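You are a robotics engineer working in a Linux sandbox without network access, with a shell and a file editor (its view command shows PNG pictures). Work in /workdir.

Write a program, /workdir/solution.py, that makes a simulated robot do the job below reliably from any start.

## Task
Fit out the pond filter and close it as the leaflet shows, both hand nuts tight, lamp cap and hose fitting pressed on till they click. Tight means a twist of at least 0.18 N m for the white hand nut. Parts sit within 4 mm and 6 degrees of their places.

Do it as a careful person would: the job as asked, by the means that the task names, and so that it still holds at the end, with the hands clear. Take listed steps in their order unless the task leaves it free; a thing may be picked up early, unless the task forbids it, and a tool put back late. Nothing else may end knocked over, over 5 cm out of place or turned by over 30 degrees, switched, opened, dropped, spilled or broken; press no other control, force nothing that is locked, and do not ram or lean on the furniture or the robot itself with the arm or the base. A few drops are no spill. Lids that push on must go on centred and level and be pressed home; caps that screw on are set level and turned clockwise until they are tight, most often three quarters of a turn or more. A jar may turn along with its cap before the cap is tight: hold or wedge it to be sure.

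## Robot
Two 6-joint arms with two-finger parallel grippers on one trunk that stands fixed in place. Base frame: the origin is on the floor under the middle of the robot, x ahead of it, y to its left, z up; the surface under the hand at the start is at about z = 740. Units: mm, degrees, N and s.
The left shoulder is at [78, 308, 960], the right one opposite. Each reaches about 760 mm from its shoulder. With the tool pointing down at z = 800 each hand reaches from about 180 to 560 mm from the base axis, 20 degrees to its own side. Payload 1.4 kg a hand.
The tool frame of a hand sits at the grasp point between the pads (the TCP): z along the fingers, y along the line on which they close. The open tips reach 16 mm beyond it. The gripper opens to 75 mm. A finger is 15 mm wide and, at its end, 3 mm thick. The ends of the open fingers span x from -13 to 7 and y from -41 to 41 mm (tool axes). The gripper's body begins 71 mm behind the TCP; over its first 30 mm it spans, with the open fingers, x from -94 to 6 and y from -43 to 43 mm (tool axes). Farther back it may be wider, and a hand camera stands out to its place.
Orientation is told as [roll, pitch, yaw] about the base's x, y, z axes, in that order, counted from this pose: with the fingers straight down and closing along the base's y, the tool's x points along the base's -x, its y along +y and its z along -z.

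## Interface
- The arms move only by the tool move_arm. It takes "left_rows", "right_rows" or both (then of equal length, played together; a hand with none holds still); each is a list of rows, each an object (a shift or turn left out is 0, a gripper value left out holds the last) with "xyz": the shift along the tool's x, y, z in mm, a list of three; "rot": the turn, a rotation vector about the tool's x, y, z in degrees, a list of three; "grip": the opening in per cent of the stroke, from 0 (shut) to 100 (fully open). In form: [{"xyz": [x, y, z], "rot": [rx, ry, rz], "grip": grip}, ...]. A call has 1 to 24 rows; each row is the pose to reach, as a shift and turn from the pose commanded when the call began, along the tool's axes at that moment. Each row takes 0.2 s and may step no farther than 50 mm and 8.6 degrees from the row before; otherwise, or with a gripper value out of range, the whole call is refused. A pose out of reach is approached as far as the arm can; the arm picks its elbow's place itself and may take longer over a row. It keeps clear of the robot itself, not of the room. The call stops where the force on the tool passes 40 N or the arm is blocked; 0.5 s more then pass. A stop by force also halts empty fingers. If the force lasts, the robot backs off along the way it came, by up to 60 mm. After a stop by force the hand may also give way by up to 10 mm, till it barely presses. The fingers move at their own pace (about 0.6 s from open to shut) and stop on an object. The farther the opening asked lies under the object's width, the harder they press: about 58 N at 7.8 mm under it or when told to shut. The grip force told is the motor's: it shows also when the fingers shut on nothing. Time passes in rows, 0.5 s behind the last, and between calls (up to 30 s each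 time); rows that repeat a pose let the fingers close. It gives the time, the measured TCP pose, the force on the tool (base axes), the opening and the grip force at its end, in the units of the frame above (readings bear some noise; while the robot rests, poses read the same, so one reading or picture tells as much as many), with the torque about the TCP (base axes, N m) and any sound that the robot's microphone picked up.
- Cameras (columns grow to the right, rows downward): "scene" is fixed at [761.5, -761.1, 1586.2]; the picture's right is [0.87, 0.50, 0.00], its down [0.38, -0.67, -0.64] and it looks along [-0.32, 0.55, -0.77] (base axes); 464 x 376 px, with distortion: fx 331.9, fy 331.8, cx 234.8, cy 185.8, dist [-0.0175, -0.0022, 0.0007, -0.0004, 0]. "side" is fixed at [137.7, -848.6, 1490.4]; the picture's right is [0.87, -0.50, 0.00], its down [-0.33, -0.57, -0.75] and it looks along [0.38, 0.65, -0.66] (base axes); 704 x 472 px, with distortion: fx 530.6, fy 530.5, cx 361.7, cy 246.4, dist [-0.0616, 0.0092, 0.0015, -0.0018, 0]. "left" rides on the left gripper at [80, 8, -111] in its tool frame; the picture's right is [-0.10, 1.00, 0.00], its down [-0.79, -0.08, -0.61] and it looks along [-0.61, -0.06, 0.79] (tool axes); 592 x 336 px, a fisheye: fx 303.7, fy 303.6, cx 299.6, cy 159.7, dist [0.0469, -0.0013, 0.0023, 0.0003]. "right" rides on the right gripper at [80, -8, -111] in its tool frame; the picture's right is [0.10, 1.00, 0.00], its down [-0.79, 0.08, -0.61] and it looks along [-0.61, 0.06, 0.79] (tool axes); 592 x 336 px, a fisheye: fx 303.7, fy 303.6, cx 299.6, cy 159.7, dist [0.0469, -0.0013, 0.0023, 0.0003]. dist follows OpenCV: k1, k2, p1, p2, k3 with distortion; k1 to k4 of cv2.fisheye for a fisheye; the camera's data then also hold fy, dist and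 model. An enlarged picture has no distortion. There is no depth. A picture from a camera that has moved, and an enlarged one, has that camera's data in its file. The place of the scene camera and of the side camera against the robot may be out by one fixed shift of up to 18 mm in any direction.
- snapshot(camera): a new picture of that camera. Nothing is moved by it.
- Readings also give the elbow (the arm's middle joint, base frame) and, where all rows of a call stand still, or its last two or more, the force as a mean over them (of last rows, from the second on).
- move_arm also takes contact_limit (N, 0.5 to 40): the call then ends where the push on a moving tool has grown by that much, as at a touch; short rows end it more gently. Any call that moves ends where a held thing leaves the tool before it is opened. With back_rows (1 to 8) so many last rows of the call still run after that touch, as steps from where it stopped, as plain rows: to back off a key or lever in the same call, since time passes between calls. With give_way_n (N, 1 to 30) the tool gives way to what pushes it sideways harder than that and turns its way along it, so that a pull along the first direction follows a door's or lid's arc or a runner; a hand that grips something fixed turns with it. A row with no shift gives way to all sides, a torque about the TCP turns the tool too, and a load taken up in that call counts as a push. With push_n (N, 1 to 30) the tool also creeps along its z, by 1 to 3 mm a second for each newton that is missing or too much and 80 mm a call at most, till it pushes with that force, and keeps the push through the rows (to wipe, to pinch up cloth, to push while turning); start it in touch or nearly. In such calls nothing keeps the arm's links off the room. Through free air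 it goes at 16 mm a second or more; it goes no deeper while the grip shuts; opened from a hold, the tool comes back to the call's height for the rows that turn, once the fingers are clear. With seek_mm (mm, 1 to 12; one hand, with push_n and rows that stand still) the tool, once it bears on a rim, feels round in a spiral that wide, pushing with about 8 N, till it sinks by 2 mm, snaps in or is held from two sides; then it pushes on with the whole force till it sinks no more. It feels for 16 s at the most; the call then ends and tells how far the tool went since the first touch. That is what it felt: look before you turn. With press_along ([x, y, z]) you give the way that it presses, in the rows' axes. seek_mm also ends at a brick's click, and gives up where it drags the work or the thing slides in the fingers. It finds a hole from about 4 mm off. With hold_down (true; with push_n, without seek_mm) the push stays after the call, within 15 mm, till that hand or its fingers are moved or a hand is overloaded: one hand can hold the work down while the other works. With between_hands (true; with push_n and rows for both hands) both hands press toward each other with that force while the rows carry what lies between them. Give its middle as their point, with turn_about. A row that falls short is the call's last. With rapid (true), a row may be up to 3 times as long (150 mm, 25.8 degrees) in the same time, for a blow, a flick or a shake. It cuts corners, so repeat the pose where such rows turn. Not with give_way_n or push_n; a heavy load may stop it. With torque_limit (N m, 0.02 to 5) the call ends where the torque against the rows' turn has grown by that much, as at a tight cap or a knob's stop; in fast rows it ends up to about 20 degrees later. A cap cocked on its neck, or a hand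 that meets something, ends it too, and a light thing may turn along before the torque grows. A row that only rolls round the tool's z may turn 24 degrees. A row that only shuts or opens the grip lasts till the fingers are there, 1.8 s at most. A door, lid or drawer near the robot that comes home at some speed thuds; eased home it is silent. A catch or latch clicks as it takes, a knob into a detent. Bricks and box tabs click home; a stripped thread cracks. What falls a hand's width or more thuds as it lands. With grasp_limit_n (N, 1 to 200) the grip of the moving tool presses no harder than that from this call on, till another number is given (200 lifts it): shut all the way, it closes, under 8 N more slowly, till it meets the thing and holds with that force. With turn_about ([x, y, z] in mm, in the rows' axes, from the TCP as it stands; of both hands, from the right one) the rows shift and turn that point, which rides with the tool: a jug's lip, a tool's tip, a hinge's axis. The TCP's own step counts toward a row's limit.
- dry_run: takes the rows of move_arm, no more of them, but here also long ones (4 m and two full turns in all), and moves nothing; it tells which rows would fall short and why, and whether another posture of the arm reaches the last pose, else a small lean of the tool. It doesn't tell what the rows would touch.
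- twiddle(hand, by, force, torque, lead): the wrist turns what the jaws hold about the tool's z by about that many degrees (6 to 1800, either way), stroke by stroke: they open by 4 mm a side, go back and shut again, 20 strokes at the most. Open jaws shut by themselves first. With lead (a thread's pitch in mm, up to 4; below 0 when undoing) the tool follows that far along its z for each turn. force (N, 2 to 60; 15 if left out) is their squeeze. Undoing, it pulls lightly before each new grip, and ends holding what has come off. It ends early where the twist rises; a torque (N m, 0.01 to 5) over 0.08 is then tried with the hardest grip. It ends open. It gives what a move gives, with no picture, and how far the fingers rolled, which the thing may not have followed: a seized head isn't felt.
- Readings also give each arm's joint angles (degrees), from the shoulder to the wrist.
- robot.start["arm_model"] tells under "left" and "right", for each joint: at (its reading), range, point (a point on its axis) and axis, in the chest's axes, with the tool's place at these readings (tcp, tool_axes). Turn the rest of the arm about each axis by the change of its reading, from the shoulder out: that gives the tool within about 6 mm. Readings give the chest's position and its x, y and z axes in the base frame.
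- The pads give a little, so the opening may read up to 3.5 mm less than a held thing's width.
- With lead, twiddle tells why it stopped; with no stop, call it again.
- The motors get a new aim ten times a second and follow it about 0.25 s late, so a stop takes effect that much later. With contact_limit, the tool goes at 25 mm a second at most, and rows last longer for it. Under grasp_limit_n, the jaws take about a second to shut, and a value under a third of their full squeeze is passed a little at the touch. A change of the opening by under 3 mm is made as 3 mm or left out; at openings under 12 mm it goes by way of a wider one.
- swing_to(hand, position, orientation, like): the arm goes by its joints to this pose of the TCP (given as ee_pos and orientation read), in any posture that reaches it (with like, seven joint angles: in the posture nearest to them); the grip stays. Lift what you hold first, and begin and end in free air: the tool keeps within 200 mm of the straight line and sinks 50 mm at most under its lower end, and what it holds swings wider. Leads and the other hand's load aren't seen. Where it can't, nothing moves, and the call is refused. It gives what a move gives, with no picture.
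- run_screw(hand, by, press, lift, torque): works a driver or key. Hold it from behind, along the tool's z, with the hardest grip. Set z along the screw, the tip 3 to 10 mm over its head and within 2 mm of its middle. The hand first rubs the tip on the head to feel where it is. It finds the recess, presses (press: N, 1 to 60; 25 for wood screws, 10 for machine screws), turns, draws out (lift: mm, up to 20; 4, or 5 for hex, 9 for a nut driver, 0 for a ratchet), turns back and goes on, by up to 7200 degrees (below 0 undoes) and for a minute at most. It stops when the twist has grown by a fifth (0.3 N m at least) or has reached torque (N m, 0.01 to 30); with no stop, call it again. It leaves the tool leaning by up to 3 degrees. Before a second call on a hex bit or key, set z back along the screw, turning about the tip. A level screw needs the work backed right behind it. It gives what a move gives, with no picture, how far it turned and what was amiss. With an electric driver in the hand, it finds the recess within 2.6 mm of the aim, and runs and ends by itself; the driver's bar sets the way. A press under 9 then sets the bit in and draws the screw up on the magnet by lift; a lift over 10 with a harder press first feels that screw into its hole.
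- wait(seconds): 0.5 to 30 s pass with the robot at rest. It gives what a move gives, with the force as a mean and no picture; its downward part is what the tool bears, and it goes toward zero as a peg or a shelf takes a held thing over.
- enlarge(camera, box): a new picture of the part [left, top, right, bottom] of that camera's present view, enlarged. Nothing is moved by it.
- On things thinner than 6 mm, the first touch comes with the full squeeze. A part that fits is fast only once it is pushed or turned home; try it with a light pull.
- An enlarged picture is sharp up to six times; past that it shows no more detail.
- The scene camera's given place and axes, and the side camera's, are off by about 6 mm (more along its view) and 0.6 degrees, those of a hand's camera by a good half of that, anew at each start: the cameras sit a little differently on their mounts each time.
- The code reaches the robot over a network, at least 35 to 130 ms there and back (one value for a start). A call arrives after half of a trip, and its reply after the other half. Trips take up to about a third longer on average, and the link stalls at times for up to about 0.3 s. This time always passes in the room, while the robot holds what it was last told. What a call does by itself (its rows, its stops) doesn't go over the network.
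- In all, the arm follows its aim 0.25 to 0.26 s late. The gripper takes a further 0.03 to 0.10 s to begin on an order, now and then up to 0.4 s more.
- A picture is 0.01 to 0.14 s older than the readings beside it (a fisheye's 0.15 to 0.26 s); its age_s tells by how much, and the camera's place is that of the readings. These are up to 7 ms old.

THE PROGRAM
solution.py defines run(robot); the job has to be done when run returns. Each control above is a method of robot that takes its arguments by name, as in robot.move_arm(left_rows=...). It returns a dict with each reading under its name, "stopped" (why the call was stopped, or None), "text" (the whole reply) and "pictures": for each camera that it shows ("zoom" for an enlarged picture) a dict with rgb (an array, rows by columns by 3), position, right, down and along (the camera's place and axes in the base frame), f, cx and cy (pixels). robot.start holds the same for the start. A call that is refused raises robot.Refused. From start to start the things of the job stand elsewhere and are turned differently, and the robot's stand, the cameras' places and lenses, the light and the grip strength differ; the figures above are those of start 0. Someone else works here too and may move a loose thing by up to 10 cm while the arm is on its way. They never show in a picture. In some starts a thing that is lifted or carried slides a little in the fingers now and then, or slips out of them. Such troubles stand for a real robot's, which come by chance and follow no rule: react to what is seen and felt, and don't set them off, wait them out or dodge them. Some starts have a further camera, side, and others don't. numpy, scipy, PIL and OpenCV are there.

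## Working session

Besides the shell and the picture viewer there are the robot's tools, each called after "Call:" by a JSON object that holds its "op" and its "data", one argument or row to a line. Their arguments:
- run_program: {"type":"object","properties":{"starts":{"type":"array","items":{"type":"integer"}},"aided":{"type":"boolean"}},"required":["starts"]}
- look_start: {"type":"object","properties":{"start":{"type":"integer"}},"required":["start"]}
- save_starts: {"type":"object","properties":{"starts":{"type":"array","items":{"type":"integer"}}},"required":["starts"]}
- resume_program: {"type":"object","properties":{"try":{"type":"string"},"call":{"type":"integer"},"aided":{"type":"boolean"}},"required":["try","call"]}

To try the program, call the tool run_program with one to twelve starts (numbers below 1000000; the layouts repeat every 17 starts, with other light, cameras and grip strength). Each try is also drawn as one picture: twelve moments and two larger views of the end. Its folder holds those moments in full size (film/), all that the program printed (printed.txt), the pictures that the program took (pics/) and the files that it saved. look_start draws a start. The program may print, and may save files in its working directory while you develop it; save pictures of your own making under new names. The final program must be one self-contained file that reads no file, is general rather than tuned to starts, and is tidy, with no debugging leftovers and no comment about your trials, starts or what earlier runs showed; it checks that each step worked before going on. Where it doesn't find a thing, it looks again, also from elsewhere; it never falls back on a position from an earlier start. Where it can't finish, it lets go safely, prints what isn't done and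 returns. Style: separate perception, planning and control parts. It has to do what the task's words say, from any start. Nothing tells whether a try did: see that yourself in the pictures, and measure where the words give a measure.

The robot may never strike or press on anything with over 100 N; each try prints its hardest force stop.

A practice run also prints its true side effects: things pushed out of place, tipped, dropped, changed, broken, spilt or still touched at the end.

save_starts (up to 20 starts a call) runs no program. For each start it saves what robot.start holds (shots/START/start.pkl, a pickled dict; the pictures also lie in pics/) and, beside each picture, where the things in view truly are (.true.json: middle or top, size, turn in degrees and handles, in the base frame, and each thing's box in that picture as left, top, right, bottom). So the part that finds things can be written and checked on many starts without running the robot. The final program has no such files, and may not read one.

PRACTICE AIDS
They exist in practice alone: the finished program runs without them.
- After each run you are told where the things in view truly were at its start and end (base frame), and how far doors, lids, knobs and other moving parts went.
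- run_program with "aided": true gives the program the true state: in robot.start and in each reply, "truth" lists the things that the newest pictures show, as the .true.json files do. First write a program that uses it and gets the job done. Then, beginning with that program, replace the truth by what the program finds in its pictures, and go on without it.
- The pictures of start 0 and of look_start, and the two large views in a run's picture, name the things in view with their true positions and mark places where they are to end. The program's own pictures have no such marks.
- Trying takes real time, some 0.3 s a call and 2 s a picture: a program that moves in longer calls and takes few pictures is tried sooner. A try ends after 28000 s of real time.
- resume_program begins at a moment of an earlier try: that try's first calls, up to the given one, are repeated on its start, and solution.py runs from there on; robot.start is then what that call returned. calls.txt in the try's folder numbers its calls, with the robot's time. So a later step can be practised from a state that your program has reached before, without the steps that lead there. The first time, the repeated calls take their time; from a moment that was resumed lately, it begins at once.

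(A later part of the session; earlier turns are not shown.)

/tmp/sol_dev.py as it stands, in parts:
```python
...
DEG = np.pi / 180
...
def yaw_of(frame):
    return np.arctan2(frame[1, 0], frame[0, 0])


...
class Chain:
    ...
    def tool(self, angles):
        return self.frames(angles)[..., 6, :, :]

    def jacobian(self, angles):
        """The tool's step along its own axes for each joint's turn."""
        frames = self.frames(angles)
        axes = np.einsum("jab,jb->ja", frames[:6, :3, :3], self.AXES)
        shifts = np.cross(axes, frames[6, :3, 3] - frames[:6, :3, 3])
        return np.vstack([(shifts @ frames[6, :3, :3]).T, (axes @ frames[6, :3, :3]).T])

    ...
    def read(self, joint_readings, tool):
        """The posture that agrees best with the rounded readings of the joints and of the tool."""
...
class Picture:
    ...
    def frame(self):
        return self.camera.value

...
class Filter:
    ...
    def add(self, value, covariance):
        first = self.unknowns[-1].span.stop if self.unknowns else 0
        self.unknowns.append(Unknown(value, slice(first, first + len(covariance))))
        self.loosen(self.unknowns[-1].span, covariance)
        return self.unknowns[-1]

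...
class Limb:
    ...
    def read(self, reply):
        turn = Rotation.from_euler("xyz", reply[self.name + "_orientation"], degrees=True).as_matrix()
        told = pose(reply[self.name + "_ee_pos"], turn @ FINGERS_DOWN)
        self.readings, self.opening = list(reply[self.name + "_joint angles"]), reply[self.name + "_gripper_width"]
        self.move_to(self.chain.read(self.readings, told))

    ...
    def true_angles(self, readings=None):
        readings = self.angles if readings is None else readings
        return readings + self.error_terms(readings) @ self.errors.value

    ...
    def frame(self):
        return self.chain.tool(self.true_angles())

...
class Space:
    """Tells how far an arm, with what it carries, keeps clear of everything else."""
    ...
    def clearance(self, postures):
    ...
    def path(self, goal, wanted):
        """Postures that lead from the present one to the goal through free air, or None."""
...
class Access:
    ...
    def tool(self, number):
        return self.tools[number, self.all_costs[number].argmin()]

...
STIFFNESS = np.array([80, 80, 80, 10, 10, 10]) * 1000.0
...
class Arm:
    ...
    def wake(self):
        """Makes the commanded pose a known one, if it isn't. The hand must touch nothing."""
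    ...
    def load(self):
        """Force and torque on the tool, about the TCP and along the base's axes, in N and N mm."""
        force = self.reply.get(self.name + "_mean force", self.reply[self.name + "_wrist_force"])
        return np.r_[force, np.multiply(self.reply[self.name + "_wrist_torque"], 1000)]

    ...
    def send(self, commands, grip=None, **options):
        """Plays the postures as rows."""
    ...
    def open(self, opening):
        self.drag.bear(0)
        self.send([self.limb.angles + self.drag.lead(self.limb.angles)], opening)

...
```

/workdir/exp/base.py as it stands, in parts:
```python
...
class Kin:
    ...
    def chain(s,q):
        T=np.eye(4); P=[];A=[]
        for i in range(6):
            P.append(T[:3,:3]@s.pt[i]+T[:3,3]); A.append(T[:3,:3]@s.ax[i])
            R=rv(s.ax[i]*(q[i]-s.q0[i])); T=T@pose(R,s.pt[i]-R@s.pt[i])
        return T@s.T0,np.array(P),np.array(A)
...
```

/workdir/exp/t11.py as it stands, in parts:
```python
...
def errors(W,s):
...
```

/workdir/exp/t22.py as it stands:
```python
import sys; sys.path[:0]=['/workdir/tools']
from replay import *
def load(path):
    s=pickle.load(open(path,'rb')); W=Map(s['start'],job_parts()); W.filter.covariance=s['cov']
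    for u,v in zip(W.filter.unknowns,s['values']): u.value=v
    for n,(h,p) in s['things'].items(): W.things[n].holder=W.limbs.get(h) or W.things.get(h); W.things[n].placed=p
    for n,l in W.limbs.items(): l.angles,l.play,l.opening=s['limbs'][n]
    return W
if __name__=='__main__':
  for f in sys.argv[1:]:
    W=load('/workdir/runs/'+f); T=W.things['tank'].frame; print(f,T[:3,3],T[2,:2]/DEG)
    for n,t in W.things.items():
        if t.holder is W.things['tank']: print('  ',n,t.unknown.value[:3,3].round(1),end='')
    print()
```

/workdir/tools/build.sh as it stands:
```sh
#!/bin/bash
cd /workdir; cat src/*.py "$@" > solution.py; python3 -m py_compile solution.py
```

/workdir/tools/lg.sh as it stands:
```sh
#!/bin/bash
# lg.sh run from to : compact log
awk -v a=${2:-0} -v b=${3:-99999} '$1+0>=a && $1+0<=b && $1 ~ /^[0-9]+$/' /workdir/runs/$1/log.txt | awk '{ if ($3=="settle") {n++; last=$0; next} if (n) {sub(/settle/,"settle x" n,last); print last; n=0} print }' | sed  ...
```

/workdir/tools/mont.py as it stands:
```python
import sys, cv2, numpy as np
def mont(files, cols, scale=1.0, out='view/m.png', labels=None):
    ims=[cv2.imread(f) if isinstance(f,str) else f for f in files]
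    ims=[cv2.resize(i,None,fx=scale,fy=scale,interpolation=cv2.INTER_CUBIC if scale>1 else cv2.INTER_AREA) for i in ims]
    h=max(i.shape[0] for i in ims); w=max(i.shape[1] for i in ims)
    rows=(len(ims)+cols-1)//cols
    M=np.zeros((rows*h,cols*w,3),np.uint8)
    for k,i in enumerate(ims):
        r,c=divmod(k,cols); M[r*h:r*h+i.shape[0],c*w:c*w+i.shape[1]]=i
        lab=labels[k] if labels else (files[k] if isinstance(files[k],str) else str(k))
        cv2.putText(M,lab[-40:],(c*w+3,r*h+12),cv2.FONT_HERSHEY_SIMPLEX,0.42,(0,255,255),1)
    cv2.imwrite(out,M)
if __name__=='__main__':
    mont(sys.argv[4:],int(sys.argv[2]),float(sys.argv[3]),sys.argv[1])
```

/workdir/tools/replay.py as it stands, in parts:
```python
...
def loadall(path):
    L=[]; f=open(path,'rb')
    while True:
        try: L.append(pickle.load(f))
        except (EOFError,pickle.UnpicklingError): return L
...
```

```bash
cd /workdir; tools/lg.sh 032_start42 572 99999 150 | grep -v track | tail -70; cat runs/032_start42/printed.txt | cut -c1-400
```

```text
 590 1010 settle x2 [ 0.5 -0.7 -0.8 0.4 -0.1 -0.5]
 591 1011 shut 26.8 30
 596 1023 inspect nut 1 [ 1.9 -1.9 27.4] [-0.6 -0.8 0.5] sd [0.4 0.3 0.3] [0.3 0.3 0.6] grip [ 0.5 -0. 1.8 -0.5 -0.2 0.2]
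 598 1027 settle x2 [ 0.6 0.5 0.4 -0.6 -0.3 0. ]
 600 1027 inspect nut 1 [-1. -1.6 12.1] [ 0.1 0.2 -0.3] sd [0.3 0.2 0.3] [0.2 0.2 0.5] grip [ 0.5 0. 1.9 -0.4 -0.3 0.3]
 601 1030 settle x2 [-0.4 0.5 0.4 -0.6 -0.1 -0. ]
 602 1032 dropped 7.0 6.7
 603 1033 settle x1 [ 0.3 0.3 0.6 -0.7 -0.1 0. ]
 605 1033 inspect nut 1 [ 0.5 -1. 11.2] [ 0.3 -0.2 -0.2] sd [0.3 0.2 0.3] [0.2 0.3 0.5] grip [ 0.6 0. 1.8 -0.4 -0.3 0.4]
 605 1033 settle x1 [-0.4 0.8 0.6 -0.7 -0.1 0. ]
 606 1036 dropped 7.0 6.52
 607 1038 settle x1 [-0.1 0.4 0.6 -0.6 -0.1 0. ]
 609 1038 inspect nut 1 [ 0.5 -1.1 11.4] [ 0.5 -0.2 -0.2] sd [0.3 0.2 0.3] [0.2 0.2 0.5] grip [ 0.6 0. 1.7 -0.3 -0.1 0.5]
 609 1038 settle x1 [ 0.6 0.7 0.5 -0.7 -0.1 0. ]
 610 1041 dropped 7.0 6.86
 611 1043 settle x1 [ 0.1 0.1 -0.4 -0.6 -0. 0. ]
 613 1043 inspect nut 1 [ 0.8 -1.5 14.4] [ 0.1 -0.3 -0.2] sd [0.3 0.2 0.3] [0.2 0.2 0.4] grip [ 0.6 0. 1.7 -0.3 -0.1 0.5]
 614 1045 settle x2 [-0.1 -0.5 -0.6 -0.5 -0.4 -0. ]
 615 1047 dropped 7.0 6.73
 616 1049 settle x1 [ 0.8 0.6 -0.1 -0.6 -0.5 -0. ]
 618 1049 inspect nut 1 [-0.2 -1.2 13.3] [0.5 0.4 0.5] sd [0.3 0.2 0.3] [0.2 0.2 0.4] grip [ 0.6 0. 1.6 -0.2 0.1 0.5]
 621 1055 settle x4 [-0.5 0.6 -0.1 -0.6 -0.4 0. ]
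 622 1057 dropped 7.0 0.95
 624 1061 press 4.0 [ 0.4 0.6 6.1 10. 80. -20. ] [ 512.7 -102.6 880.8]
 625 1062 seated 0.68
 627 1062 inspect nut 1 [-0.3 1. 1.7] [0. 0.4 0.5] sd [0.3 0.2 0.3] [0.2 0.3 0.4] grip [ 0.6 -0. 1.3 -0.3 -0.1 0.5]
 632 1066 left nut 1 [0.4 1. 2.3] [ 0.2 0.5 -0.4] sd [0.4 0.6 0.4] [0.3 0.4 0.8] grip 
 632 1066 leg right 90.0 15.0
 638 1078 settle x1 [-0.4 0.1 -0.1 0.1 -0.1 0. ]
 640 1081 settle x1 [-0.8 0.1 -1. -0. 0.1 -0. ]
 651 1107 settle x9 [-20.6 -8. 8.7 -1.9 4.8 0.5]
 651 1107 trouble the fingers don't get to the nut 1
 652 1110 leg right 60.0 22.5
 666 1134 settle x9 [-0.3 -0.7 -2.2 0.1 0.1 -0.4]
 676 1151 settle x9 [-0.7 -0.2 -4.4 0.6 -0.3 -0.4]
 676 1151 trouble the fingers don't get to the nut 1
 677 1155 leg right 60.0 22.5
 682 1160 settle x1 [ 0.6 -0.1 0.7 0.1 -0.2 -0. ]
 684 1163 settle x1 [-0.3 -0.5 -0.1 0. -0.1 -0. ]
 693 1179 settle x6 [ 5.8 3.1 -7.5 -0.7 1.8 0.9]
 694 1182 reply stopped in row 7 (right hand): the arm was blocked (hand on something outside); the commanded pose is now the measured one ['stops so 
 694 1182 trouble stopped in row 7 (right hand): the arm was blocked (hand on something outside); the commanded pose is now the measured one
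 695 1185 reply None ['stops so far: 1']
 695 1185 leg right 30.0 22.5
 696 1186 reply None ['stops so far: 1']
 696 1186 wake True [-0. 0.1 -0.7 -0.2 -0.1 0. ]
 697 1191 reply None ['stops so far: 1']
 700 1194 reply None ['stops so far: 1']
 701 1194 settle x1 [ 0.9 -0.6 -0.8 0.2 0.2 -0. ]
 702 1197 reply None ['stops so far: 1']
 703 1197 settle x1 [-2.5 -1.4 -5.4 -0.1 0.4 -0. ]
 704 1199 reply None ['stops so far: 1']
 704 1199 settle x1 [ 3.6 0.8 2.4 0.3 -0.8 -0.1]
 705 1201 reply None ['stops so far: 1']
 705 1201 settle x1 [ 2.1 -0.1 3. 0.2 -0.4 -0.1]
 706 1203 reply None ['stops so far: 1']
 706 1203 settle x1 [-3.4 -1.8 -4.2 -0. 0.6 -0.3]
 707 1204 reply None ['stops so far: 1']
 707 1204 settle x1 [ 4.1 1. 5.6 0.4 -0.7 -0.3]
 708 1206 reply None ['stops so far: 1']
 708 1206 settle x1 [-1.4 -1.1 -4.6 0.1 0.3 -0.3]
 709 1208 reply None ['stops so far: 1']
 709 1208 settle x1 [-2.4 -1.2 2. 0.2 -0.2 0.3]
 710 1209 reply None ['stops so far: 1']
 710 1209 settle x1 [ 2.6 0.9 3.4 0.5 -0.9 0.3]
 711 1211 reply None ['stops so far: 1']
 711 1211 settle x1 [-1.8 -0.6 -6.3 0.2 0. 0.3]
 711 1211 trouble the fingers don't get to the nut 1
 712 1214 reply None ['stops so far: 1']
 713 1219 reply None ['stops so far: 1']
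Stopped: the nut 1 could not be tightened. Not done: nut 1, nut 2, lamp, hose fitting, lamp cap.
done 12 calls 713 cpu 126
```

```bash
cd /workdir; python exp/t35.py 032_start42 633 660 right | cut -c1-230; python exp/t35.py 032_start42 641 643 right v | cut -c1-200 | head -60; python - <<'E'
import pickle
s=pickle.load(open('/workdir/runs/032_start42/state_572.pkl','rb'))
m=s['start']['arm_model']['right']
for k,v in m.items(): print(k,v)
E
```

```text
634 move_ 15 cmd [ 24.2  51.2 -45.1  64.9  -0.9   2.2] is [ 24.   52.3 -46.1  65.6  -0.9   2.1] dp [ 0.4 -1.4 -4.5] F [0.7, 0.7, 0.1] [-0.01, 0.02, -0.03] 1075.6 
637 move_ 6 cmd [ 24.1  50.3 -42.5  62.7  -0.4   1.3] is [ 24.   51.1 -43.3  63.4  -0.4   1.3] dp [ 0.1 -0.9 -3.5] F [3.1, 2.1, 0.3] [0.0, -0.01, -0.04] 1078.0 
639 move_ 8 cmd [ 24.1  49.8 -37.3  57.9  -0.3   1.3] is [ 24.1  50.2 -37.4  58.   -0.4   1.2] dp [-0.3 -0.7 -3.3] F [1.1, 1.4, -1.0] [0.0, 0.04, -0.01] 1080.7 
641 move_ 1 cmd [ 24.1  49.8 -37.3  57.8  -0.4   1.2] is [ 24.   50.2 -37.3  58.   -0.4   1.2] dp [-0.8 -1.1 -3.6] F [-1.4, -1.2, -0.8] [-0.02, -0.02, -0.01] 1081.8 
642 move_ 22 cmd [ 23.7  62.2 -61.   85.2  14.7 -88.5] is [ 23.4  64.1 -62.9  80.   14.7 -87. ] dp [23.7  7.5 -5.6] F [3.5, 1.8, 0.1] [0.2, -0.42, -0.08] 1086.8 
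644 move_ 8 cmd [ 23.   66.1 -68.9  85.9  14.8 -91.4] is [ 22.8  66.8 -66.6  76.3  14.8 -90.8] dp [ 30.5  10.7 -10. ] F [-10.8, -5.4, -4.0] [0.25, -0.63, 0.03] 1089.8 
645 move_ 9 cmd [ 23.   66.1 -69.2  86.1  14.5 -91.9] is [ 23.   64.8 -67.7  76.2  14.2 -91.6] dp [35.1 14.1 12.8] F [-10.5, -4.3, -4.4] [0.29, -0.67, -0.06] 1092.2 
646 move_ 9 cmd [ 23.1  65.8 -69.   86.1  14.5 -92.1] is [ 23.1  66.7 -66.8  76.4  14.5 -92.2] dp [ 30.3  13.2 -11.9] F [-7.3, -2.3, -5.6] [0.24, -0.59, 0.04] 1094.6 
647 move_ 9 cmd [ 23.1  66.2 -69.5  86.2  14.4 -92.2] is [ 23.1  67.1 -67.4  76.9  14.4 -91.8] dp [ 29.2  12.1 -12.3] F [-4.1, -0.6, -3.0] [0.24, -0.54, -0.05] 1097.1 
648 move_ 9 cmd [ 23.1  66.3 -69.7  86.5  14.4 -92.2] is [ 23.1  64.4 -66.9  76.5  14.5 -92.1] dp [32.6 14.1 12.1] F [-17.7, -6.3, -4.7] [0.24, -0.6, -0.01] 1099.5 
649 move_ 9 cmd [ 23.1  65.8 -69.2  86.2  14.4 -92.2] is [ 23.   66.7 -67.3  76.7  14.4 -92.1] dp [30.6 12.3 -9.8] F [-15.0, -5.7, -7.2] [0.29, -0.65, 0.02] 1101.9 
650 move_ 9 cmd [ 23.1  66.3 -69.9  86.6  14.4 -92.2] is [ 23.   66.7 -67.3  76.7  14.4 -92.5] dp [30.8 12.7 -9. ] F [-14.9, -5.4, -5.9] [0.29, -0.66, -0.02] 1104.4 
651 move_ 9 cmd [ 23.1  66.3 -70.   86.7  14.4 -92.3] is [ 23.   68.2 -68.4  78.1  14.4 -92.4] dp [ 27.2  10.6 -19.1] F [-13.5, -5.7, -6.0] [0.23, -0.67, -0.01] 1106.8 
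652 move_ 13 cmd [ 23.   62.6 -70.1  88.4  14.4 -92.4] is [ 23.   60.3 -67.4  77.9  14.4 -92.4] dp [34.6 14.9 18.7] F [-3.5, -1.0, -2.4] [0.22, -0.57, 0.0] 1110.0 
653 move_ 24 cmd [ 24.2  45.1 -35.7  51.8  -1.9   3.1] is [ 23.7  47.4 -36.5  52.7  -0.9   2.2] dp [ -1.1  -3.2 -17.1] F [9.34, 3.56, 1.4] [-0.02, 0.08, 0.06] 1115.6 
654 move_ 1 cmd [ 23.6  46.9 -37.2  53.5  -0.8   2.1] is [ 23.6  47.3 -36.2  52.6  -0.8   2.1] dp [-0.3 -0.2 -8. ] F [-4.5, -2.7, -3.1] [-0.02, -0.07, 0.03] 1116.4 
657 move_ 11 cmd [ 22.3  56.1 -52.8  59.8   1.2  -2.5] is [ 22.4  58.3 -55.9  62.2   1.2  -2.4] dp [-1.6 -0.2 -5.9] F [4.3, 1.3, 0.9] [-0.02, 0.07, 0.01] 1120.2 
659 move_ 5 cmd [ 22.4  57.6 -56.4  61.7   1.2  -2.5] is [ 22.4  57.9 -58.3  61.4   1.2  -2.4] dp [6.4 2.1 8.2] F [3.6, 1.3, 1.4] [0.03, -0.05, 0.0] 1122.2 
       [ 24.1  49.8 -37.3  57.8  -0.4   1.2] [528.8 -90.7 895.1]
641 move_ 1 cmd [ 24.1  49.8 -37.3  57.8  -0.4   1.2] is [ 24.   50.2 -37.3  58.   -0.4   1.2] dp [-0.8 -1.1 -3.6] F [-1.4, -1.2, -0.8] [-0.02, -0.02, -0.01] 1081.8 
       [ 24.8  52.4 -38.8  59.4   1.6  -3.3] [521.8 -84.6 879.3]
       [ 24.8  52.6 -39.2  59.8   2.6  -7.1] [521.5 -84.5 878.9]
       [ 24.8  52.7 -39.4  60.1   3.7 -11.3] [521.6 -84.8 878.9]
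       [ 23.5  52.9 -39.7  60.6   4.9 -16. ] [526.3 -95.  878.9]
       [ 23.4  53.1 -40.2  61.3   6.3 -21.1] [526.4 -95.3 878.8]
       [ 23.4  53.5 -40.9  62.3   7.6 -26.7] [526.6 -95.6 878.8]
       [ 23.3  54.  -41.8  63.6   9.1 -32.8] [526.9 -95.9 878.7]
       [ 23.3  54.6 -43.1  65.2  10.4 -39.3] [527.1 -96.2 878.6]
       [ 23.2  55.4 -44.5  67.2  11.7 -45.9] [527.4 -96.4 878.5]
       [ 23.2  56.3 -46.3  69.3  12.8 -52.6] [527.8 -96.6 878.4]
       [ 23.1  57.3 -48.2  71.7  13.8 -59. ] [528.1 -96.8 878.2]
       [ 23.1  58.3 -50.2  74.1  14.5 -65.1] [528.4 -96.9 878.1]
       [ 23.1  59.4 -52.4  76.5  15.  -70.8] [528.7 -97.  878. ]
       [ 23.1  60.5 -54.5  78.8  15.4 -75.8] [528.9 -97.1 877.8]
       [ 23.1  61.6 -56.5  81.   15.6 -80.2] [529.1 -97.1 877.7]
       [ 23.1  62.6 -58.4  82.9  15.7 -83.9] [529.3 -97.1 877.6]
       [ 23.   63.5 -60.3  84.6  15.8 -87. ] [529.4 -97.1 877.5]
       [ 23.   64.3 -61.8  86.   15.8 -89.6] [529.5 -97.1 877.4]
       [ 23.   64.3 -61.8  86.   15.8 -89.6] [529.5 -97.1 877.4]
       [ 23.   64.3 -61.8  86.   15.8 -89.6] [529.5 -97.1 877.4]
       [ 23.   64.3 -61.8  86.   15.8 -89.6] [529.5 -97.1 877.4]
       [ 23.7  62.2 -61.   85.2  14.7 -88.5] [531.2 -94.1 892.1]
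642 move_ 22 cmd [ 23.7  62.2 -61.   85.2  14.7 -88.5] is [ 23.4  64.1 -62.9  80.   14.7 -87. ] dp [23.7  7.5 -5.6] F [3.5, 1.8, 0.1] [0.2, -0.42, -0.08] 1086.8 
at [31.45, 15.93, 0.0, 82.19, 81.22, 90.69, 30.35]
range [[-148.0, 173.0], [-88.0, 118.0], [0.0, 0.0], [2.0, 175.0], [-88.0, 88.0], [2.0, 178.0], [-118.0, 118.0]]
point [[60.0, -300.0, -40.9], [77.0, -289.5, 0.0], [77.0, -289.5, 0.0], [138.9, -251.7, 253.9], [353.0, -120.7, 278.6], [387.4, -99.7, 205.1], [354.3, -120.5, 169.3]]
axis [[0.0, 0.0, 1.0], [-0.5218, 0.8531, 0.0], [0.0, 0.0, 0.0], [-0.5218, 0.8531, 0.0], [-0.5218, 0.8531, 0.0], [-0.853, -0.5218, -0.0115], [0.0161, -0.0042, -0.9999]]
slides [False, False, False, False, False, False, False]
tcp [312.4, -121.9, 37.7]
tool_axes [[-0.9997, -0.0192, -0.016], [-0.0192, 0.9998, -0.0045], [0.0161, -0.0042, -0.9999]]
```

```bash
cd /workdir; ls -la /tmp/joints.pkl; cat > exp/t37.py <<'E'
import pickle, numpy as np
R=pickle.load(open('/tmp/joints.pkl','rb'))
Q=np.array([r[3] for r in R]); A=np.array([r[4] for r in R]); print(len(R), sorted(set(r[0][:3] for r in R)))
bad=(Q[:,3]-A[:,3])>3.0
for lo,hi in ((70,78),(78,80),(80,82),(82,83),(83,84),(84,85),(85,86),(86,87),(87,95)):
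    print(lo,hi,end=': ')
    for a,b in ((-125,-90),(-90,-60),(-60,-30),(-30,30),(30,60),(60,90),(90,125)):
        m=(Q[:,3]>=lo)&(Q[:,3]<hi)&(Q[:,5]>=a)&(Q[:,5]<b); print('%3d/%-4d'%((bad&m).sum(),m.sum()),end=' ')
    print()
np.set_printoptions(precision=1,suppress=True,linewidth=200)
seen=set()
for r,b in zip(R,bad):
    if b and r[3][3]>78 and (r[0],r[1]//25) not in seen:
        seen.add((r[0],r[1]//25)); print(r[0],r[1],r[2][0],r[3],r[4],r[5],r[6])
print('ok ones')
seen=set()
for r,b in zip(R,bad):
    if not b and r[3][3]>84 and (r[0],r[1]//50) not in seen:
        seen.add((r[0],r[1]//50)); print(r[0],r[1],r[2][0],r[3],r[4][3].round(1))
E
python exp/t37.py | cut -c1-200 | head -70
```

```text
-rw-r--r-- 1 agent agent 3518353 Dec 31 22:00 /tmp/joints.pkl
14670 ['030', '032']
70 78:   1/189    0/279    0/348    0/964    0/214    0/286    0/66   
78 80:   0/18     0/43     0/33     0/160    0/33     0/34     0/23   
80 82:   0/14     0/36     0/83     0/89     0/87     0/30     0/5    
82 83:   0/2      0/33     0/7      0/35     0/28     0/9      0/1    
83 84:   0/4      0/17     0/21     0/13     0/24     1/5      0/0    
84 85:   0/3      0/5      0/2      0/7      0/2      1/2      0/0    
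85 86:   1/3      1/4      0/0      0/1      0/2      0/0      0/0    
86 87:   7/8      1/5      0/0      0/0      0/2      0/0      0/0    
87 95:   1/2      0/4      0/0      0/0      0/0      0/0      0/0    
030_start28 556 r [ 40.3  59.2 -55.5  84.1  13.5  89.8] [ 39.9  58.4 -53.9  80.9  11.7  89. ] [-4.3, -4.0, -4.1] [0.12, -0.23, 0.02]
032_start42 642 r [ 23.7  62.2 -61.   85.2  14.7 -88.5] [ 23.4  64.1 -62.9  80.   14.7 -87. ] [3.5, 1.8, 0.1] [0.2, -0.42, -0.08]
032_start42 650 r [ 23.1  66.3 -69.9  86.6  14.4 -92.2] [ 23.   66.7 -67.3  76.7  14.4 -92.5] [-14.9, -5.4, -5.9] [0.29, -0.66, -0.02]
032_start42 695 r [ 19.7  63.1 -69.7  86.7  20.6 -63.2] [ 19.7  61.6 -67.1  76.6  20.5 -63.2] [-10.9, -3.6, -4.4] [0.21, -0.58, 0.04]
ok ones
030_start23 1 l [31.   6.3 -2.8 86.4 -0.2 30.3] 86.4
030_start24 93 r [ 40.7  51.4 -54.4  85.2  -7.   40.2] 85.2
030_start24 118 r [ 40.9  50.8 -53.2  84.6  -7.1  40.2] 85.2
030_start24 427 l [-36.   47.2 -45.5  84.9   4.3 -37.7] 84.1
030_start24 1034 r [ 46.2  37.3 -36.7  87.1 -10.7 -89.5] 86.5
030_start24 1061 r [ 46.   38.  -38.   88.1 -10.4 -89.8] 86.9
030_start26 1 l [36.5  6.  -1.  85.5 -0.2 35.8] 85.5
030_start29 13 r [29.4 12.9 -8.3 84.5  1.1 28.4] 84.5
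030_start30 13 r [40.4  9.3 -4.7 84.7 -0.5 39.5] 84.7
030_start31 962 r [ 38.1  33.8 -31.6  86.4   2.2 -65.6] 86.5
032_start35 341 l [ 23.8 -11.4   8.   84.1  -9.1  27.1] 84.5
032_start35 445 l [ 23.7 -11.    8.   84.2  -9.2  27. ] 84.2
032_start35 556 l [ 23.8 -11.5   7.8  84.2  -9.6  26.9] 84.4
032_start36 1108 l [-17.   65.4 -66.4  84.1  24.4 -65.6] 83.3
032_start36 1221 l [-17.2  66.8 -67.1  84.6  24.8 -66. ] 86.0
032_start36 1250 l [-16.9  63.3 -68.7  87.8  24.3 -70.6] 87.2
032_start36 1350 l [ -5.4  43.9 -53.6  84.1 -35.4 -97.9] 84.6
032_start36 1511 l [-12.1  46.3 -55.1  84.5 -12.7 -99.5] 83.7
032_start37 994 r [ 45.1  37.4 -34.5  87.   -7.9 -97.1] 85.8
032_start37 1021 r [ 45.6  35.1 -33.   85.5  -7.1 -96.1] 85.5
032_start38 13 r [40.7 10.  -7.4 86.3 -0.3 39.6] 86.3
032_start38 1020 r [ 47.1  44.  -38.4  84.2 -31.3 -88.4] 84.1
032_start46 283 l [-26.3  48.  -46.1  84.2   1.4 -28.5] 83.6
032_start48 16 r [ 35.3   7.   -5.8  84.    2.8 -34.6] 84.1
032_start48 904 r [ 38.2  33.7 -32.   86.5   2.4 -64.9] 86.3
```

```bash
cd /workdir; ls runs/032_start42/ov | tail -22 | tr '\n' ' '; tools/lg.sh 032_start42 632 660 150 | grep track; python tools/mont.py view/m.png 3 0.6 runs/032_start42/ov/0640.jpg runs/032_start42/ov/0643.jpg runs/032_start42/ov/0655.jpg; sed -n 640,646p runs/032_start42/calls.txt | cut -c1-200
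```

```text
0627.jpg 0631.jpg 0632.jpg 0635.jpg 0636.jpg 0638.jpg 0640.jpg 0643.jpg 0655.jpg 0656.jpg 0658.jpg 0668.jpg 0679.jpg 0680.jpg 0682.jpg 0684.jpg 0687.jpg 0688.jpg 0698.jpg 0699.jpg 0701.jpg 0703.jpg  632 1066 track l lid sup 0.85 mer 0.85 n 370 [-0.1 0.2 -0.1] [ 0. -0. 0.]
 632 1066 track l nut 1 sup 0.95 mer 0.95 n 70 [ 0.9 0.8 -0. ] [-0.6 0.4 -0.5]
 636 1076 track r nut 1 sup 0.95 mer 0.95 n 209 [ 0.4 -0.7 0.2] [ 0.3 -0.3 0.7]
 638 1078 track r nut 1 sup 0.95 mer 0.95 n 208 [-0.1 -0.5 -0.7] [ 0.1 0. -0. ]
 640 1081 track r nut 1 sup 0.95 mer 0.95 n 204 [-0.5 -0.1 -0.4] [-0. 0. 0.]
 643 1087 track r tank sup 0.77 mer 0.77 n 145 WIDE [ 1. -7.5 1.9] [ 0.6 -0. 5.1]
 643 1087 track r lid sup 0.95 mer 0.95 n 382 [ 0.6 0.1 -0.7] [-0.1 -0. -0.2]
 643 1087 track r nut 1 sup 0.97 mer 0.97 n 126 [ 1.2 -0.5 -0.1] [ 0. 0. -8.1]
 656 1116 track r nut 1 sup 0.92 mer 0.92 n 165 WIDE [25.4 1.1 -1.2] [ 0.1 -0.1 3.8]
 658 1120 track r nut 1 sup 0.92 mer 0.92 n 196 [3.4 0.2 0.3] [ 0. -0.1 -0.2]
640 1080.8 s enlarge
641 1081.8 s move_arm
642 1086.8 s move_arm
643 1086.9 s enlarge
644 1089.8 s move_arm
645 1092.2 s move_arm
646 1094.6 s move_arm
```

View /workdir/view/m.png

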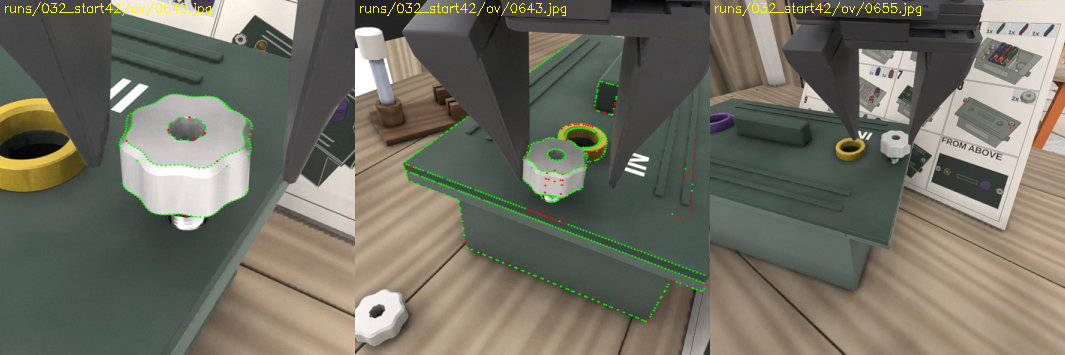

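```bash
cd /workdir; cat > exp/t38.py <<'E'
import sys; sys.path[:0]=['/workdir/tools','/workdir/exp']
from t22 import *
np.set_printoptions(precision=1,suppress=True,linewidth=220)
R=pickle.load(open('/tmp/joints.pkl','rb'))
W=load('/workdir/runs/032_start42/state_572.pkl')
print([ (n,(l.errors.value[:6]/DEG).round(1)) for n,l in W.limbs.items()])
for d,n,side,q,a,F,T in R:
    if (d=='032_start42' and 633<n<660) or (d=='030_start28' and 553<n<560) or (d=='032_start36' and 1245<n<1253):
        ch=W.limbs[side].chain; t=ch.tool(a*DEG); J=np.kron(np.eye(2),t[:3,:3])@ch.jacobian(a*DEG)
        tau=J.T@np.r_[F,np.array(T)*1000]
        print(d,n,side[0],'is-cmd',a-q,'tau/K',tau/STIFFNESS/DEG,'tau',(tau/1000).round(2), 'q',q[1:4])
E
python exp/t38.py
```

```text
[('left', array([-1.2, -0.7,  0.2,  0.9,  1.2, -0.3])), ('right', array([-1. , -0.6,  0.4,  2.8,  0.8, -2.1]))]
030_start28 554 r is-cmd [ 0.   1.   0.9 -1.4 -0.2  0. ] tau/K [ 0.2  1.   0.5 -1.4  0.2  0.4] tau [ 0.2  1.4  0.7 -0.2  0.   0.1] q [37.4  5.  52.1]
030_start28 555 l is-cmd [ 0.   0.4  0.2  0.4 -0.2  0.3] tau/K [ 0.1  0.2  0.1 -0.3  0.6  0.3] tau [ 0.1  0.2  0.1 -0.1  0.1  0.1] q [-11.5   7.3  81.5]
030_start28 556 r is-cmd [-0.4 -0.7  1.6 -3.1 -1.8 -0.8] tau/K [ 0.2  1.5  1.4  6.6 -2.2 -2. ] tau [ 0.3  2.   1.9  1.1 -0.4 -0.3] q [ 59.2 -55.5  84.1]
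030_start28 557 r is-cmd [ 0.1  0.8  0.2 -2.3 -0.7 -0. ] tau/K [ 0.5  2.2  2.2 11.3 -2.1 -2.7] tau [ 0.7  3.1  3.1  2.  -0.4 -0.5] q [ 57.2 -54.7  82.9]
030_start28 558 l is-cmd [-0.1  0.7 -0.5 -0.6 -0.3 -0. ] tau/K [-0.1 -0.  -0.1 -1.3 -0.4  0.4] tau [-0.2 -0.  -0.2 -0.2 -0.1  0.1] q [ 28.4 -15.8  71.2]
032_start36 1246 l is-cmd [ 0.1  1.2 -2.5  1.3 -0.2  0. ] tau/K [-0.2  0.1  0.2  2.5 -0.7  0.2] tau [-0.2  0.1  0.3  0.4 -0.1  0. ] q [ 66.1 -66.5  84.1]
032_start36 1247 l is-cmd [ 0.  -0.7  3.1 -1.3 -0.1 -0.2] tau/K [-0.2 -0.5 -0.7 -5.3 -0.2 -0.9] tau [-0.2 -0.7 -0.9 -0.9 -0.  -0.2] q [ 67.  -68.1  85.3]
032_start36 1248 l is-cmd [ 0.1  0.4  1.6 -0.1 -0.2 -0. ] tau/K [ 0.1  0.5  0.4  2.3 -0.2  0.3] tau [ 0.1  0.7  0.6  0.4 -0.   0.1] q [ 65.5 -65.3  83.9]
032_start36 1249 l is-cmd [ 0.   0.1  2.8 -0.9 -0.2  0. ] tau/K [ 0.1  0.6  0.5  2.1 -0.2  0.3] tau [ 0.1  0.8  0.7  0.4 -0.   0.1] q [ 64.8 -64.   83.6]
032_start36 1250 l is-cmd [ 0.1  0.9 -1.2 -0.6 -0.1  0.1] tau/K [-0.3  0.1  0.1  0.5 -0.8 -0. ] tau [-0.4  0.1  0.1  0.1 -0.1 -0. ] q [ 63.3 -68.7  87.8]
032_start36 1251 l is-cmd [-0.   1.2 -0.6  0.8 -0.  -0. ] tau/K [ 0.2 -0.2 -0.5 -3.5  0.3  0.2] tau [ 0.2 -0.2 -0.7 -0.6  0.1  0. ] q [ 46.3 -33.3  54.6]
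032_start42 634 r is-cmd [-0.2  1.1 -1.   0.7  0.  -0.1] tau/K [ 0.1 -0.1 -0.1 -1.2  0.3  0.3] tau [ 0.1 -0.1 -0.2 -0.2  0.1  0.1] q [ 51.2 -45.1  64.9]
032_start42 637 r is-cmd [-0.1  0.8 -0.8  0.6  0.   0. ] tau/K [ 0.2 -0.2 -0.6 -5.2  0.5  0.4] tau [ 0.3 -0.3 -0.9 -0.9  0.1  0.1] q [ 50.3 -42.5  62.7]
032_start42 639 r is-cmd [-0.   0.4 -0.1  0.1 -0.1 -0.1] tau/K [ 0.3  0.3 -0.  -1.8  0.9  0.3] tau [ 0.4  0.4 -0.1 -0.3  0.1  0.1] q [ 49.8 -37.3  57.9]
032_start42 641 r is-cmd [-0.1  0.4 -0.1  0.2 -0.  -0. ] tau/K [-0.2  0.4  0.5  2.6 -0.7 -0.1] tau [-0.3  0.5  0.6  0.5 -0.1 -0. ] q [ 49.8 -37.3  57.8]
032_start42 642 r is-cmd [-0.3  1.9 -1.9 -5.2  0.   1.6] tau/K [ 0.  -0.6 -0.9 -8.2  0.3 -1.2] tau [ 0.1 -0.8 -1.2 -1.4  0.1 -0.2] q [ 62.2 -61.   85.2]
032_start42 644 r is-cmd [-0.2  0.6  2.3 -9.6 -0.   0.6] tau/K [-0.3  1.7  1.9 13.9 -0.8  2. ] tau [-0.4  2.4  2.7  2.4 -0.1  0.3] q [ 66.1 -68.9  85.9]
032_start42 645 r is-cmd [ 0.  -1.2  1.5 -9.8 -0.4  0.3] tau/K [ 0.   1.6  1.8 12.9  0.1  2.4] tau [0.  2.3 2.5 2.2 0.  0.4] q [ 66.1 -69.2  86.1]
032_start42 646 r is-cmd [ 0.   0.9  2.2 -9.7  0.  -0.1] tau/K [0.3 2.1 1.7 8.7 0.8 1.1] tau [0.5 3.  2.4 1.5 0.1 0.2] q [ 65.8 -69.   86.1]
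032_start42 647 r is-cmd [-0.   1.   2.1 -9.4 -0.   0.4] tau/K [0.4 1.  0.7 3.1 1.  0.6] tau [0.5 1.4 1.  0.5 0.2 0.1] q [ 66.2 -69.5  86.2]
032_start42 648 r is-cmd [  0.   -1.9   2.8 -10.    0.1   0.1] tau/K [ 0.4  2.1  2.8 23.5  1.   4. ] tau [0.6 2.9 3.9 4.1 0.2 0.7] q [ 66.3 -69.7  86.5]
032_start42 649 r is-cmd [-0.1  0.9  1.9 -9.4  0.   0.1] tau/K [ 0.3  3.1  3.1 20.3  0.7  3.3] tau [0.3 4.4 4.3 3.5 0.1 0.6] q [ 65.8 -69.2  86.2]
032_start42 650 r is-cmd [-0.   0.4  2.6 -9.8  0.  -0.2] tau/K [ 0.3  2.6  2.8 19.5  0.9  3.3] tau [0.5 3.6 3.9 3.4 0.1 0.6] q [ 66.3 -69.9  86.6]
032_start42 651 r is-cmd [-0.1  1.9  1.6 -8.6  0.  -0.1] tau/K [-0.   2.7  2.7 17.9 -0.2  2.9] tau [-0.   3.7  3.7  3.1 -0.   0.5] q [ 66.3 -70.   86.7]
032_start42 652 r is-cmd [  0.   -2.3   2.7 -10.5  -0.    0.1] tau/K [0.2 0.5 0.5 2.4 0.3 0.2] tau [0.2 0.7 0.7 0.4 0.1 0. ] q [ 62.6 -70.1  88.4]
032_start42 653 r is-cmd [-0.5  2.3 -0.8  1.   1.  -0.9] tau/K [ -0.1  -1.1  -2.1 -14.5  -0.1  -0.3] tau [-0.1 -1.6 -3.  -2.5 -0.  -0. ] q [ 45.1 -35.7  51.8]
032_start42 654 r is-cmd [-0.   0.4  1.  -0.9  0.   0.1] tau/K [-0.2  1.3  1.5  7.9 -0.8 -0.5] tau [-0.3  1.8  2.1  1.4 -0.1 -0.1] q [ 46.9 -37.2  53.5]
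032_start42 657 r is-cmd [ 0.   2.2 -3.1  2.5 -0.   0.1] tau/K [-0.2 -0.4 -0.7 -6.  -0.4 -0.2] tau [-0.2 -0.6 -1.  -1.  -0.1 -0. ] q [ 56.1 -52.8  59.8]
032_start42 659 r is-cmd [-0.   0.3 -1.8 -0.3 -0.   0.1] tau/K [-0.1 -0.7 -0.8 -6.  -0.1 -0.1] tau [-0.1 -0.9 -1.2 -1.1 -0.  -0. ] q [ 57.6 -56.4  61.7]
```

```bash
cd /workdir; ls runs/032_start42/film runs/032_start42/pics | head -40 | tr '\n' ' '; cat > exp/t39.py <<'E'
import sys; sys.path[:0]=['/workdir/tools','/workdir/exp']
from t22 import *
np.set_printoptions(precision=1,suppress=True,linewidth=220)
for run,st,ns in (('032_start42',572,(641,642,644,650,695)),('030_start28',None,(556,557))):
    R=loadall(f'runs/{run}/replies.pkl')
    fs=sorted(glob.glob(f'runs/{run}/state_*.pkl'),key=lambda f:int(f.split('_')[-1][:-4])); f=[f for f in fs if int(f.split('_')[-1][:-4])<=ns[0]][-1]
    W=load(f); print(f,[(n,t.frame[:3,3].round(),round(yaw_of(t.frame)/DEG)) for n,t in W.things.items() if t.placed and not t.holder])
    for n in ns:
        r=R[n][2]
        for l in W.limbs.values(): l.read(r)
        l=W.limbs['right']; sp=Space(W,l); names=['oh','o1','o2','o3','trunk']+[k for k,x in W.things.items() if x.known]; B=sp.other_arm+sp.bodies; sp.other_arm=[]; res=[]
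        for nm,b in zip(names,B):
            sp.bodies=[b]; c=sp.clearance(l.true_angles())
            if c<39: res.append((nm,float(c.round())))
        print(n,res,'left',W.limbs['left'].frame[:3,3],r['right_joint angles'],r['right_elbow'])
W=load('runs/032_start42/state_713.pkl'); print(W.things['tank'].frame[:3,3],yaw_of(W.things['tank'].frame)/DEG)
E
python exp/t39.py
```

```text
runs/032_start42/film: 00_0s.png 01_39s.png 02_103s.png 03_150s.png 04_209s.png 05_310s.png 06_388s.png 07_537s.png 08_741s.png 09_915s.png 10_1076s.png 11_1219s.png  runs/032_start42/pics: 000_left.json 000_left.png 000_right.json 000_right.png 000_scene.json 000_scene.png 000_side.json 000_side.png 003_zoom.json 003_zoom.png 006_zoom.json 006_zoom.png 008_zoom.json 008_zoom.png 011_zoom.json 011_zoom.png 013_zoom.json 013_zoom.png 018_zoom.json 018_zoom.png 021_zoom.json 021_zoom.png 023_zoom.json 023_zoom.png 026_zoom.json runs/032_start42/state_572.pkl [('table', array([527.,  -5., 740.]), -1), ('tank', array([514.,  41., 738.]), 92), ('leaflet', array([642., -22., 740.]), -2), ('rack', array([317.,  94., 740.]), -24), ('lamp cap', array([ 528., -455.,  740.]), 0), ('hose fitting', array([ 342., -150.,  761.]), 1), ('nut 1', array([ 604., -426.,  740.]), -5), ('nut 2', array([ 457., -164.,  741.]), 38)]
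641 [('tank', 15.0), ('lid', 16.0), ('brush 3', 39.0)] left [ 272.8  379.2 1051.3] [24.0, 50.2, 0.0, 52.7, 58.0, 90.4, 1.2] [264.0, -209.0, 1129.1]
642 [('tank', 0.0), ('lid', 10.0), ('brush 2', 35.0)] left [ 272.8  379.2 1051.3] [23.4, 64.1, 0.0, 27.1, 80.0, 75.3, -87.0] [296.0, -197.9, 1075.1]
644 [('tank', 9.0), ('lid', 4.0), ('brush 2', 37.0)] left [ 272.7  379.2 1051.3] [22.8, 66.8, 0.0, 23.4, 76.3, 75.2, -90.8] [301.9, -198.0, 1064.1]
650 [('tank', 13.0), ('lid', 8.0), ('brush 2', 39.0)] left [ 272.6  379.4 1051.2] [23.0, 66.7, 0.0, 22.7, 76.7, 75.6, -92.5] [302.1, -197.1, 1063.9]
695 [] left [ 272.6  379.4 1051.5] [19.7, 61.6, 0.0, 22.9, 76.6, 69.5, -63.2] [298.1, -215.0, 1085.1]
runs/030_start28/state_541.pkl [('table', array([488.,  37., 740.]), -1), ('tank', array([399.,  61., 739.]), -94), ('lid', array([ 378., -209.,  740.]), 1), ('leaflet', array([620.,  30., 740.]), -4), ('rack', array([242.,  45., 740.]), 1), ('lamp cap', array([ 334., -470.,  740.]), 0), ('hose fitting', array([ 232., -391.,  760.]), -71), ('nut 1', array([ 482., -480.,  740.]), -5), ('nut 2', array([ 371., -370.,  740.]), 30)]
556 [] left [ 269.7  379.7 1050.1] [39.9, 58.4, 0.0, 36.1, 81.0, 78.3, 89.0] [248.0, -143.0, 1097.9]
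557 [] left [ 269.7  379.8 1050.1] [39.6, 58.0, 0.0, 35.5, 80.6, 78.4, 88.8] [248.1, -144.9, 1099.9]
[535.1  40.4 738.6] 103.90702263747148
```

```bash
cd /workdir; cat > exp/s_j4.py <<'E'
for limb, arm in job.rig.arms.items():
    side=np.sign(limb.chain.base[1])
    for j2,j3 in ((15,-20),(35,-55),(40,-66)):
        for j5,j6 in ((0,0),(15,0),(20,-63),(15,-90),(-15,-90),(-15,90),(15,90)):
            q=np.array([side*10,j2,j3,85,j5,j6])*DEG
            try:
                arm.wake()
                arm.send([q-np.array([0,0,0,15,0,0])*DEG,q,q,q])
            except Trouble as t: print('stop',t)
            print(limb.name[0],(q/DEG).round(),((limb.angles-q)/DEG).round(1),arm.load()[3:].round(),limb.frame[2,3].round())
    arm.send([np.array([side*10,5,0,80,0,0])*DEG])
E
echo '{"script":"/workdir/exp/s_j4.py"}' > dev.json; tools/build.sh tools/hooks.py
```

```text
(no output)
```

Call:
{"op": "run_program", "data": {
  "starts": [42]
}}

```text
start 42: the program ran to its end; ended at 145 s after 52 calls; force stops 0; side effects: none; picture: runs/033_start42/film.png
truly, at the start (base frame, mm): filter tank middle [523.0, 46.0, 804.0], turned 93.0 degrees; yellow divider middle [305.0, 106.0, 792.0], turned -23.0 degrees; white divider middle [345.0, 89.0, 792.0], turned -23.0 degrees; grey standpipe middle [362.0, 379.0, 784.0], turned -32.0 degrees; orange cartridge middle [446.0, 320.0, 786.0], turned -163.0 degrees; purple cartridge middle [364.0, 258.0, 786.0], turned 41.0 degrees; blue filter pad middle [549.0, 368.0, 787.0], turned 173.0 degrees; red filter pad middle [305.0, 435.0, 787.0], turned -86.0 degrees; green filter pad middle [612.0, 245.0, 787.0], turned -98.0 degrees; black filter brush middle [424.0, 464.0, 786.0], turned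 -51.0 degrees; black filter brush middle [623.0, 369.0, 786.0], turned -175.0 degrees; black filter brush middle [687.0, 426.0, 786.0], turned 156.0 degrees; green filter lid middle [401.0, -300.0, 755.0], turned 2.0 degrees; ultraviolet lamp middle [282.0, -4.0, 801.0], turned -113.0 degrees; white hand nut middle [469.0, -159.0, 749.0], turned 16.0 degrees; white hand nut middle [619.0, -419.0, 749.0], turned -166.0 degrees
truly, at the end (base frame, mm): filter tank middle [523.0, 46.0, 804.0], turned 93.0 degrees; yellow divider middle [305.0, 106.0, 792.0], turned -23.0 degrees; white divider middle [345.0, 89.0, 792.0], turned -23.0 degrees; grey standpipe middle [362.0, 379.0, 784.0], turned -32.0 degrees; orange cartridge middle [446.0, 320.0, 786.0], turned -163.0 degrees; purple cartridge middle [364.0, 258.0, 786.0], turned 41.0 degrees; blue filter pad middle [549.0, 368.0, 787.0], turned 173.0 degrees; red filter pad middle [305.0, 435.0, 787.0], turned -86.0 degrees; green filter pad middle [612.0, 245.0, 787.0], turned -98.0 degrees; black filter brush middle [424.0, 464.0, 786.0], turned -51.0 degrees; black filter brush middle [623.0, 369.0, 786.0], turned -175.0 degrees; black filter brush middle [687.0, 426.0, 786.0], turned 156.0 degrees; green filter lid middle [401.0, -300.0, 755.0], turned 2.0 degrees; ultraviolet lamp middle [282.0, -4.0, 801.0], turned -113.0 degrees; white hand nut middle [469.0, -159.0, 749.0], turned 16.0 degrees; white hand nut middle [619.0, -419.0, 749.0], turned -166.0 degrees
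30.] 1093.0
l [ 10.  40. -66.  85.  15.   0.] [ 0.1 -0.5  1.3 -1.3 -0.9  0.4] [ 10. -70. -90.] 1094.0
l [ 10.  40. -66.  85.  20. -63.] [ 0.  -0.4  2.4 -2.6 -0.8  0.8] [ 10. -30. -80.] 1095.0
l [ 10.  40. -66.  85.  15. -90.] [ 0.1 -0.4  1.7 -2.1  0.8  0.6] [ 50. -20.  40.] 1106.0
l [ 10.  40. -66.  85. -15. -90.] [-0.1 -0.3  2.5 -3.   1.   0.3] [ 90. -80.  10.] 1121.0
l [ 10.  40. -66.  85. -15.  90.] [-0.  -0.4  0.9 -1.3  0.7 -0.8] [ 20. -60.  60.] 1109.0
l [ 10.  40. -66.  85.  15.  90.] [-0.1  0.2  3.5 -3.4 -0.6 -0.7] [-80. -50. -30.] 1112.0
r [-10.  15. -20.  85.   0.   0.] [-0.2  0.8  1.4 -1.4 -0.9  0.5] [-90. -90. -50.] 1040.0
r [-10.  15. -20.  85.  15.   0.] [-0.2  0.8  0.8 -1.3 -1.   0.6] [-80. -40. -60.] 1047.0
r [-10.  15. -20.  85.  20. -63.] [-0.1  0.8  0.8 -1.6 -1.   1.3] [ -40.  -40. -110.] 1042.0
r [-10.  15. -20.  85.  15. -90.] [-0.1  0.7  0.8 -1.   1.1  1. ] [ 50. -80. -80.] 1044.0
r [-10.  15. -20.  85. -15. -90.] [-0.1  0.7  0.7 -0.8  1.   0.8] [ 30. -80. -50.] 1065.0
r [-10.  15. -20.  85. -15.  90.] [-0.2  0.6  0.6 -0.9  0.9 -1. ] [ 50. -60.  80.] 1045.0
r [-10.  15. -20.  85.  15.  90.] [-0.1  0.7  0.5 -0.9 -1.  -0.9] [-90. -70.  50.] 1066.0
r [-10.  35. -55.  85.   0.   0.] [-0.1 -1.4  1.1 -1.6  0.8  0.9] [ 60. -60. -60.] 1083.0
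r [-10.  35. -55.  85.  15.   0.] [-0.2 -0.7  1.8 -2.4 -0.9  0.7] [-20. -60. -60.] 1080.0
r [-10.  35. -55.  85.  20. -63.] [ 0.  -0.6 -0.5 -1.  -1.   1. ] [-30. -40. -90.] 1091.0
r [-10.  35. -55.  85.  15. -90.] [-0.  -0.5 -0.2 -0.9  0.9  0.9] [  10. -120.  -40.] 1096.0
r [-10.  35. -55.  85. -15. -90.] [-0.1 -0.2  1.2 -1.7  1.1  0.8] [  80. -120.    0.] 1105.0
r [-10.  35. -55.  85. -15.  90.] [ 0.  -0.4 -0.8 -1.2  0.8 -0.9] [   0. -120.   90.] 1098.0
r [-10.  35. -55.  85.  15.  90.] [-0.1  0.2  0.9 -2.3 -0.8 -0.9] [-120.  -70.  -20.] 1105.0
r [-10.  40. -66.  85.   0.   0.] [-0.1  0.4 -1.2 -4.5  1.   0.9] [  30. -360.    0.] 1100.0
r [-10.  40. -66.  85.  15.   0.] [ 0.1  1.1  0.3 -3.4 -1.2  0.7] [-110. -200.  -90.] 1089.0
r [-10.  40. -66.  85.  20. -63.] [-0.1  1.1 -1.  -3.5 -1.   0.7] [ -70. -170. -110.] 1102.0
r [-10.  40. -66.  85.  15. -90.] [-0.2  0.2  2.3 -3.1  1.   0.7] [  90. -130.   10.] 1099.0
r [-10.  40. -66.  85. -15. -90.] [ 0.  -0.6  0.5 -3.4  0.9  0.8] [  40. -180.  -30.] 1135.0
r [-10.  40. -66.  85. -15.  90.] [ 0.   0.7 -2.2 -4.5  0.8 -0.7] [   0. -370.   90.] 1124.0
r [-10.  40. -66.  85.  15.  90.] [-0.  -0.7  4.9 -3.4 -1.1 -0.7] [-110.  -70.    0.] 1111.0
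done 0 calls 52 cpu 1
```

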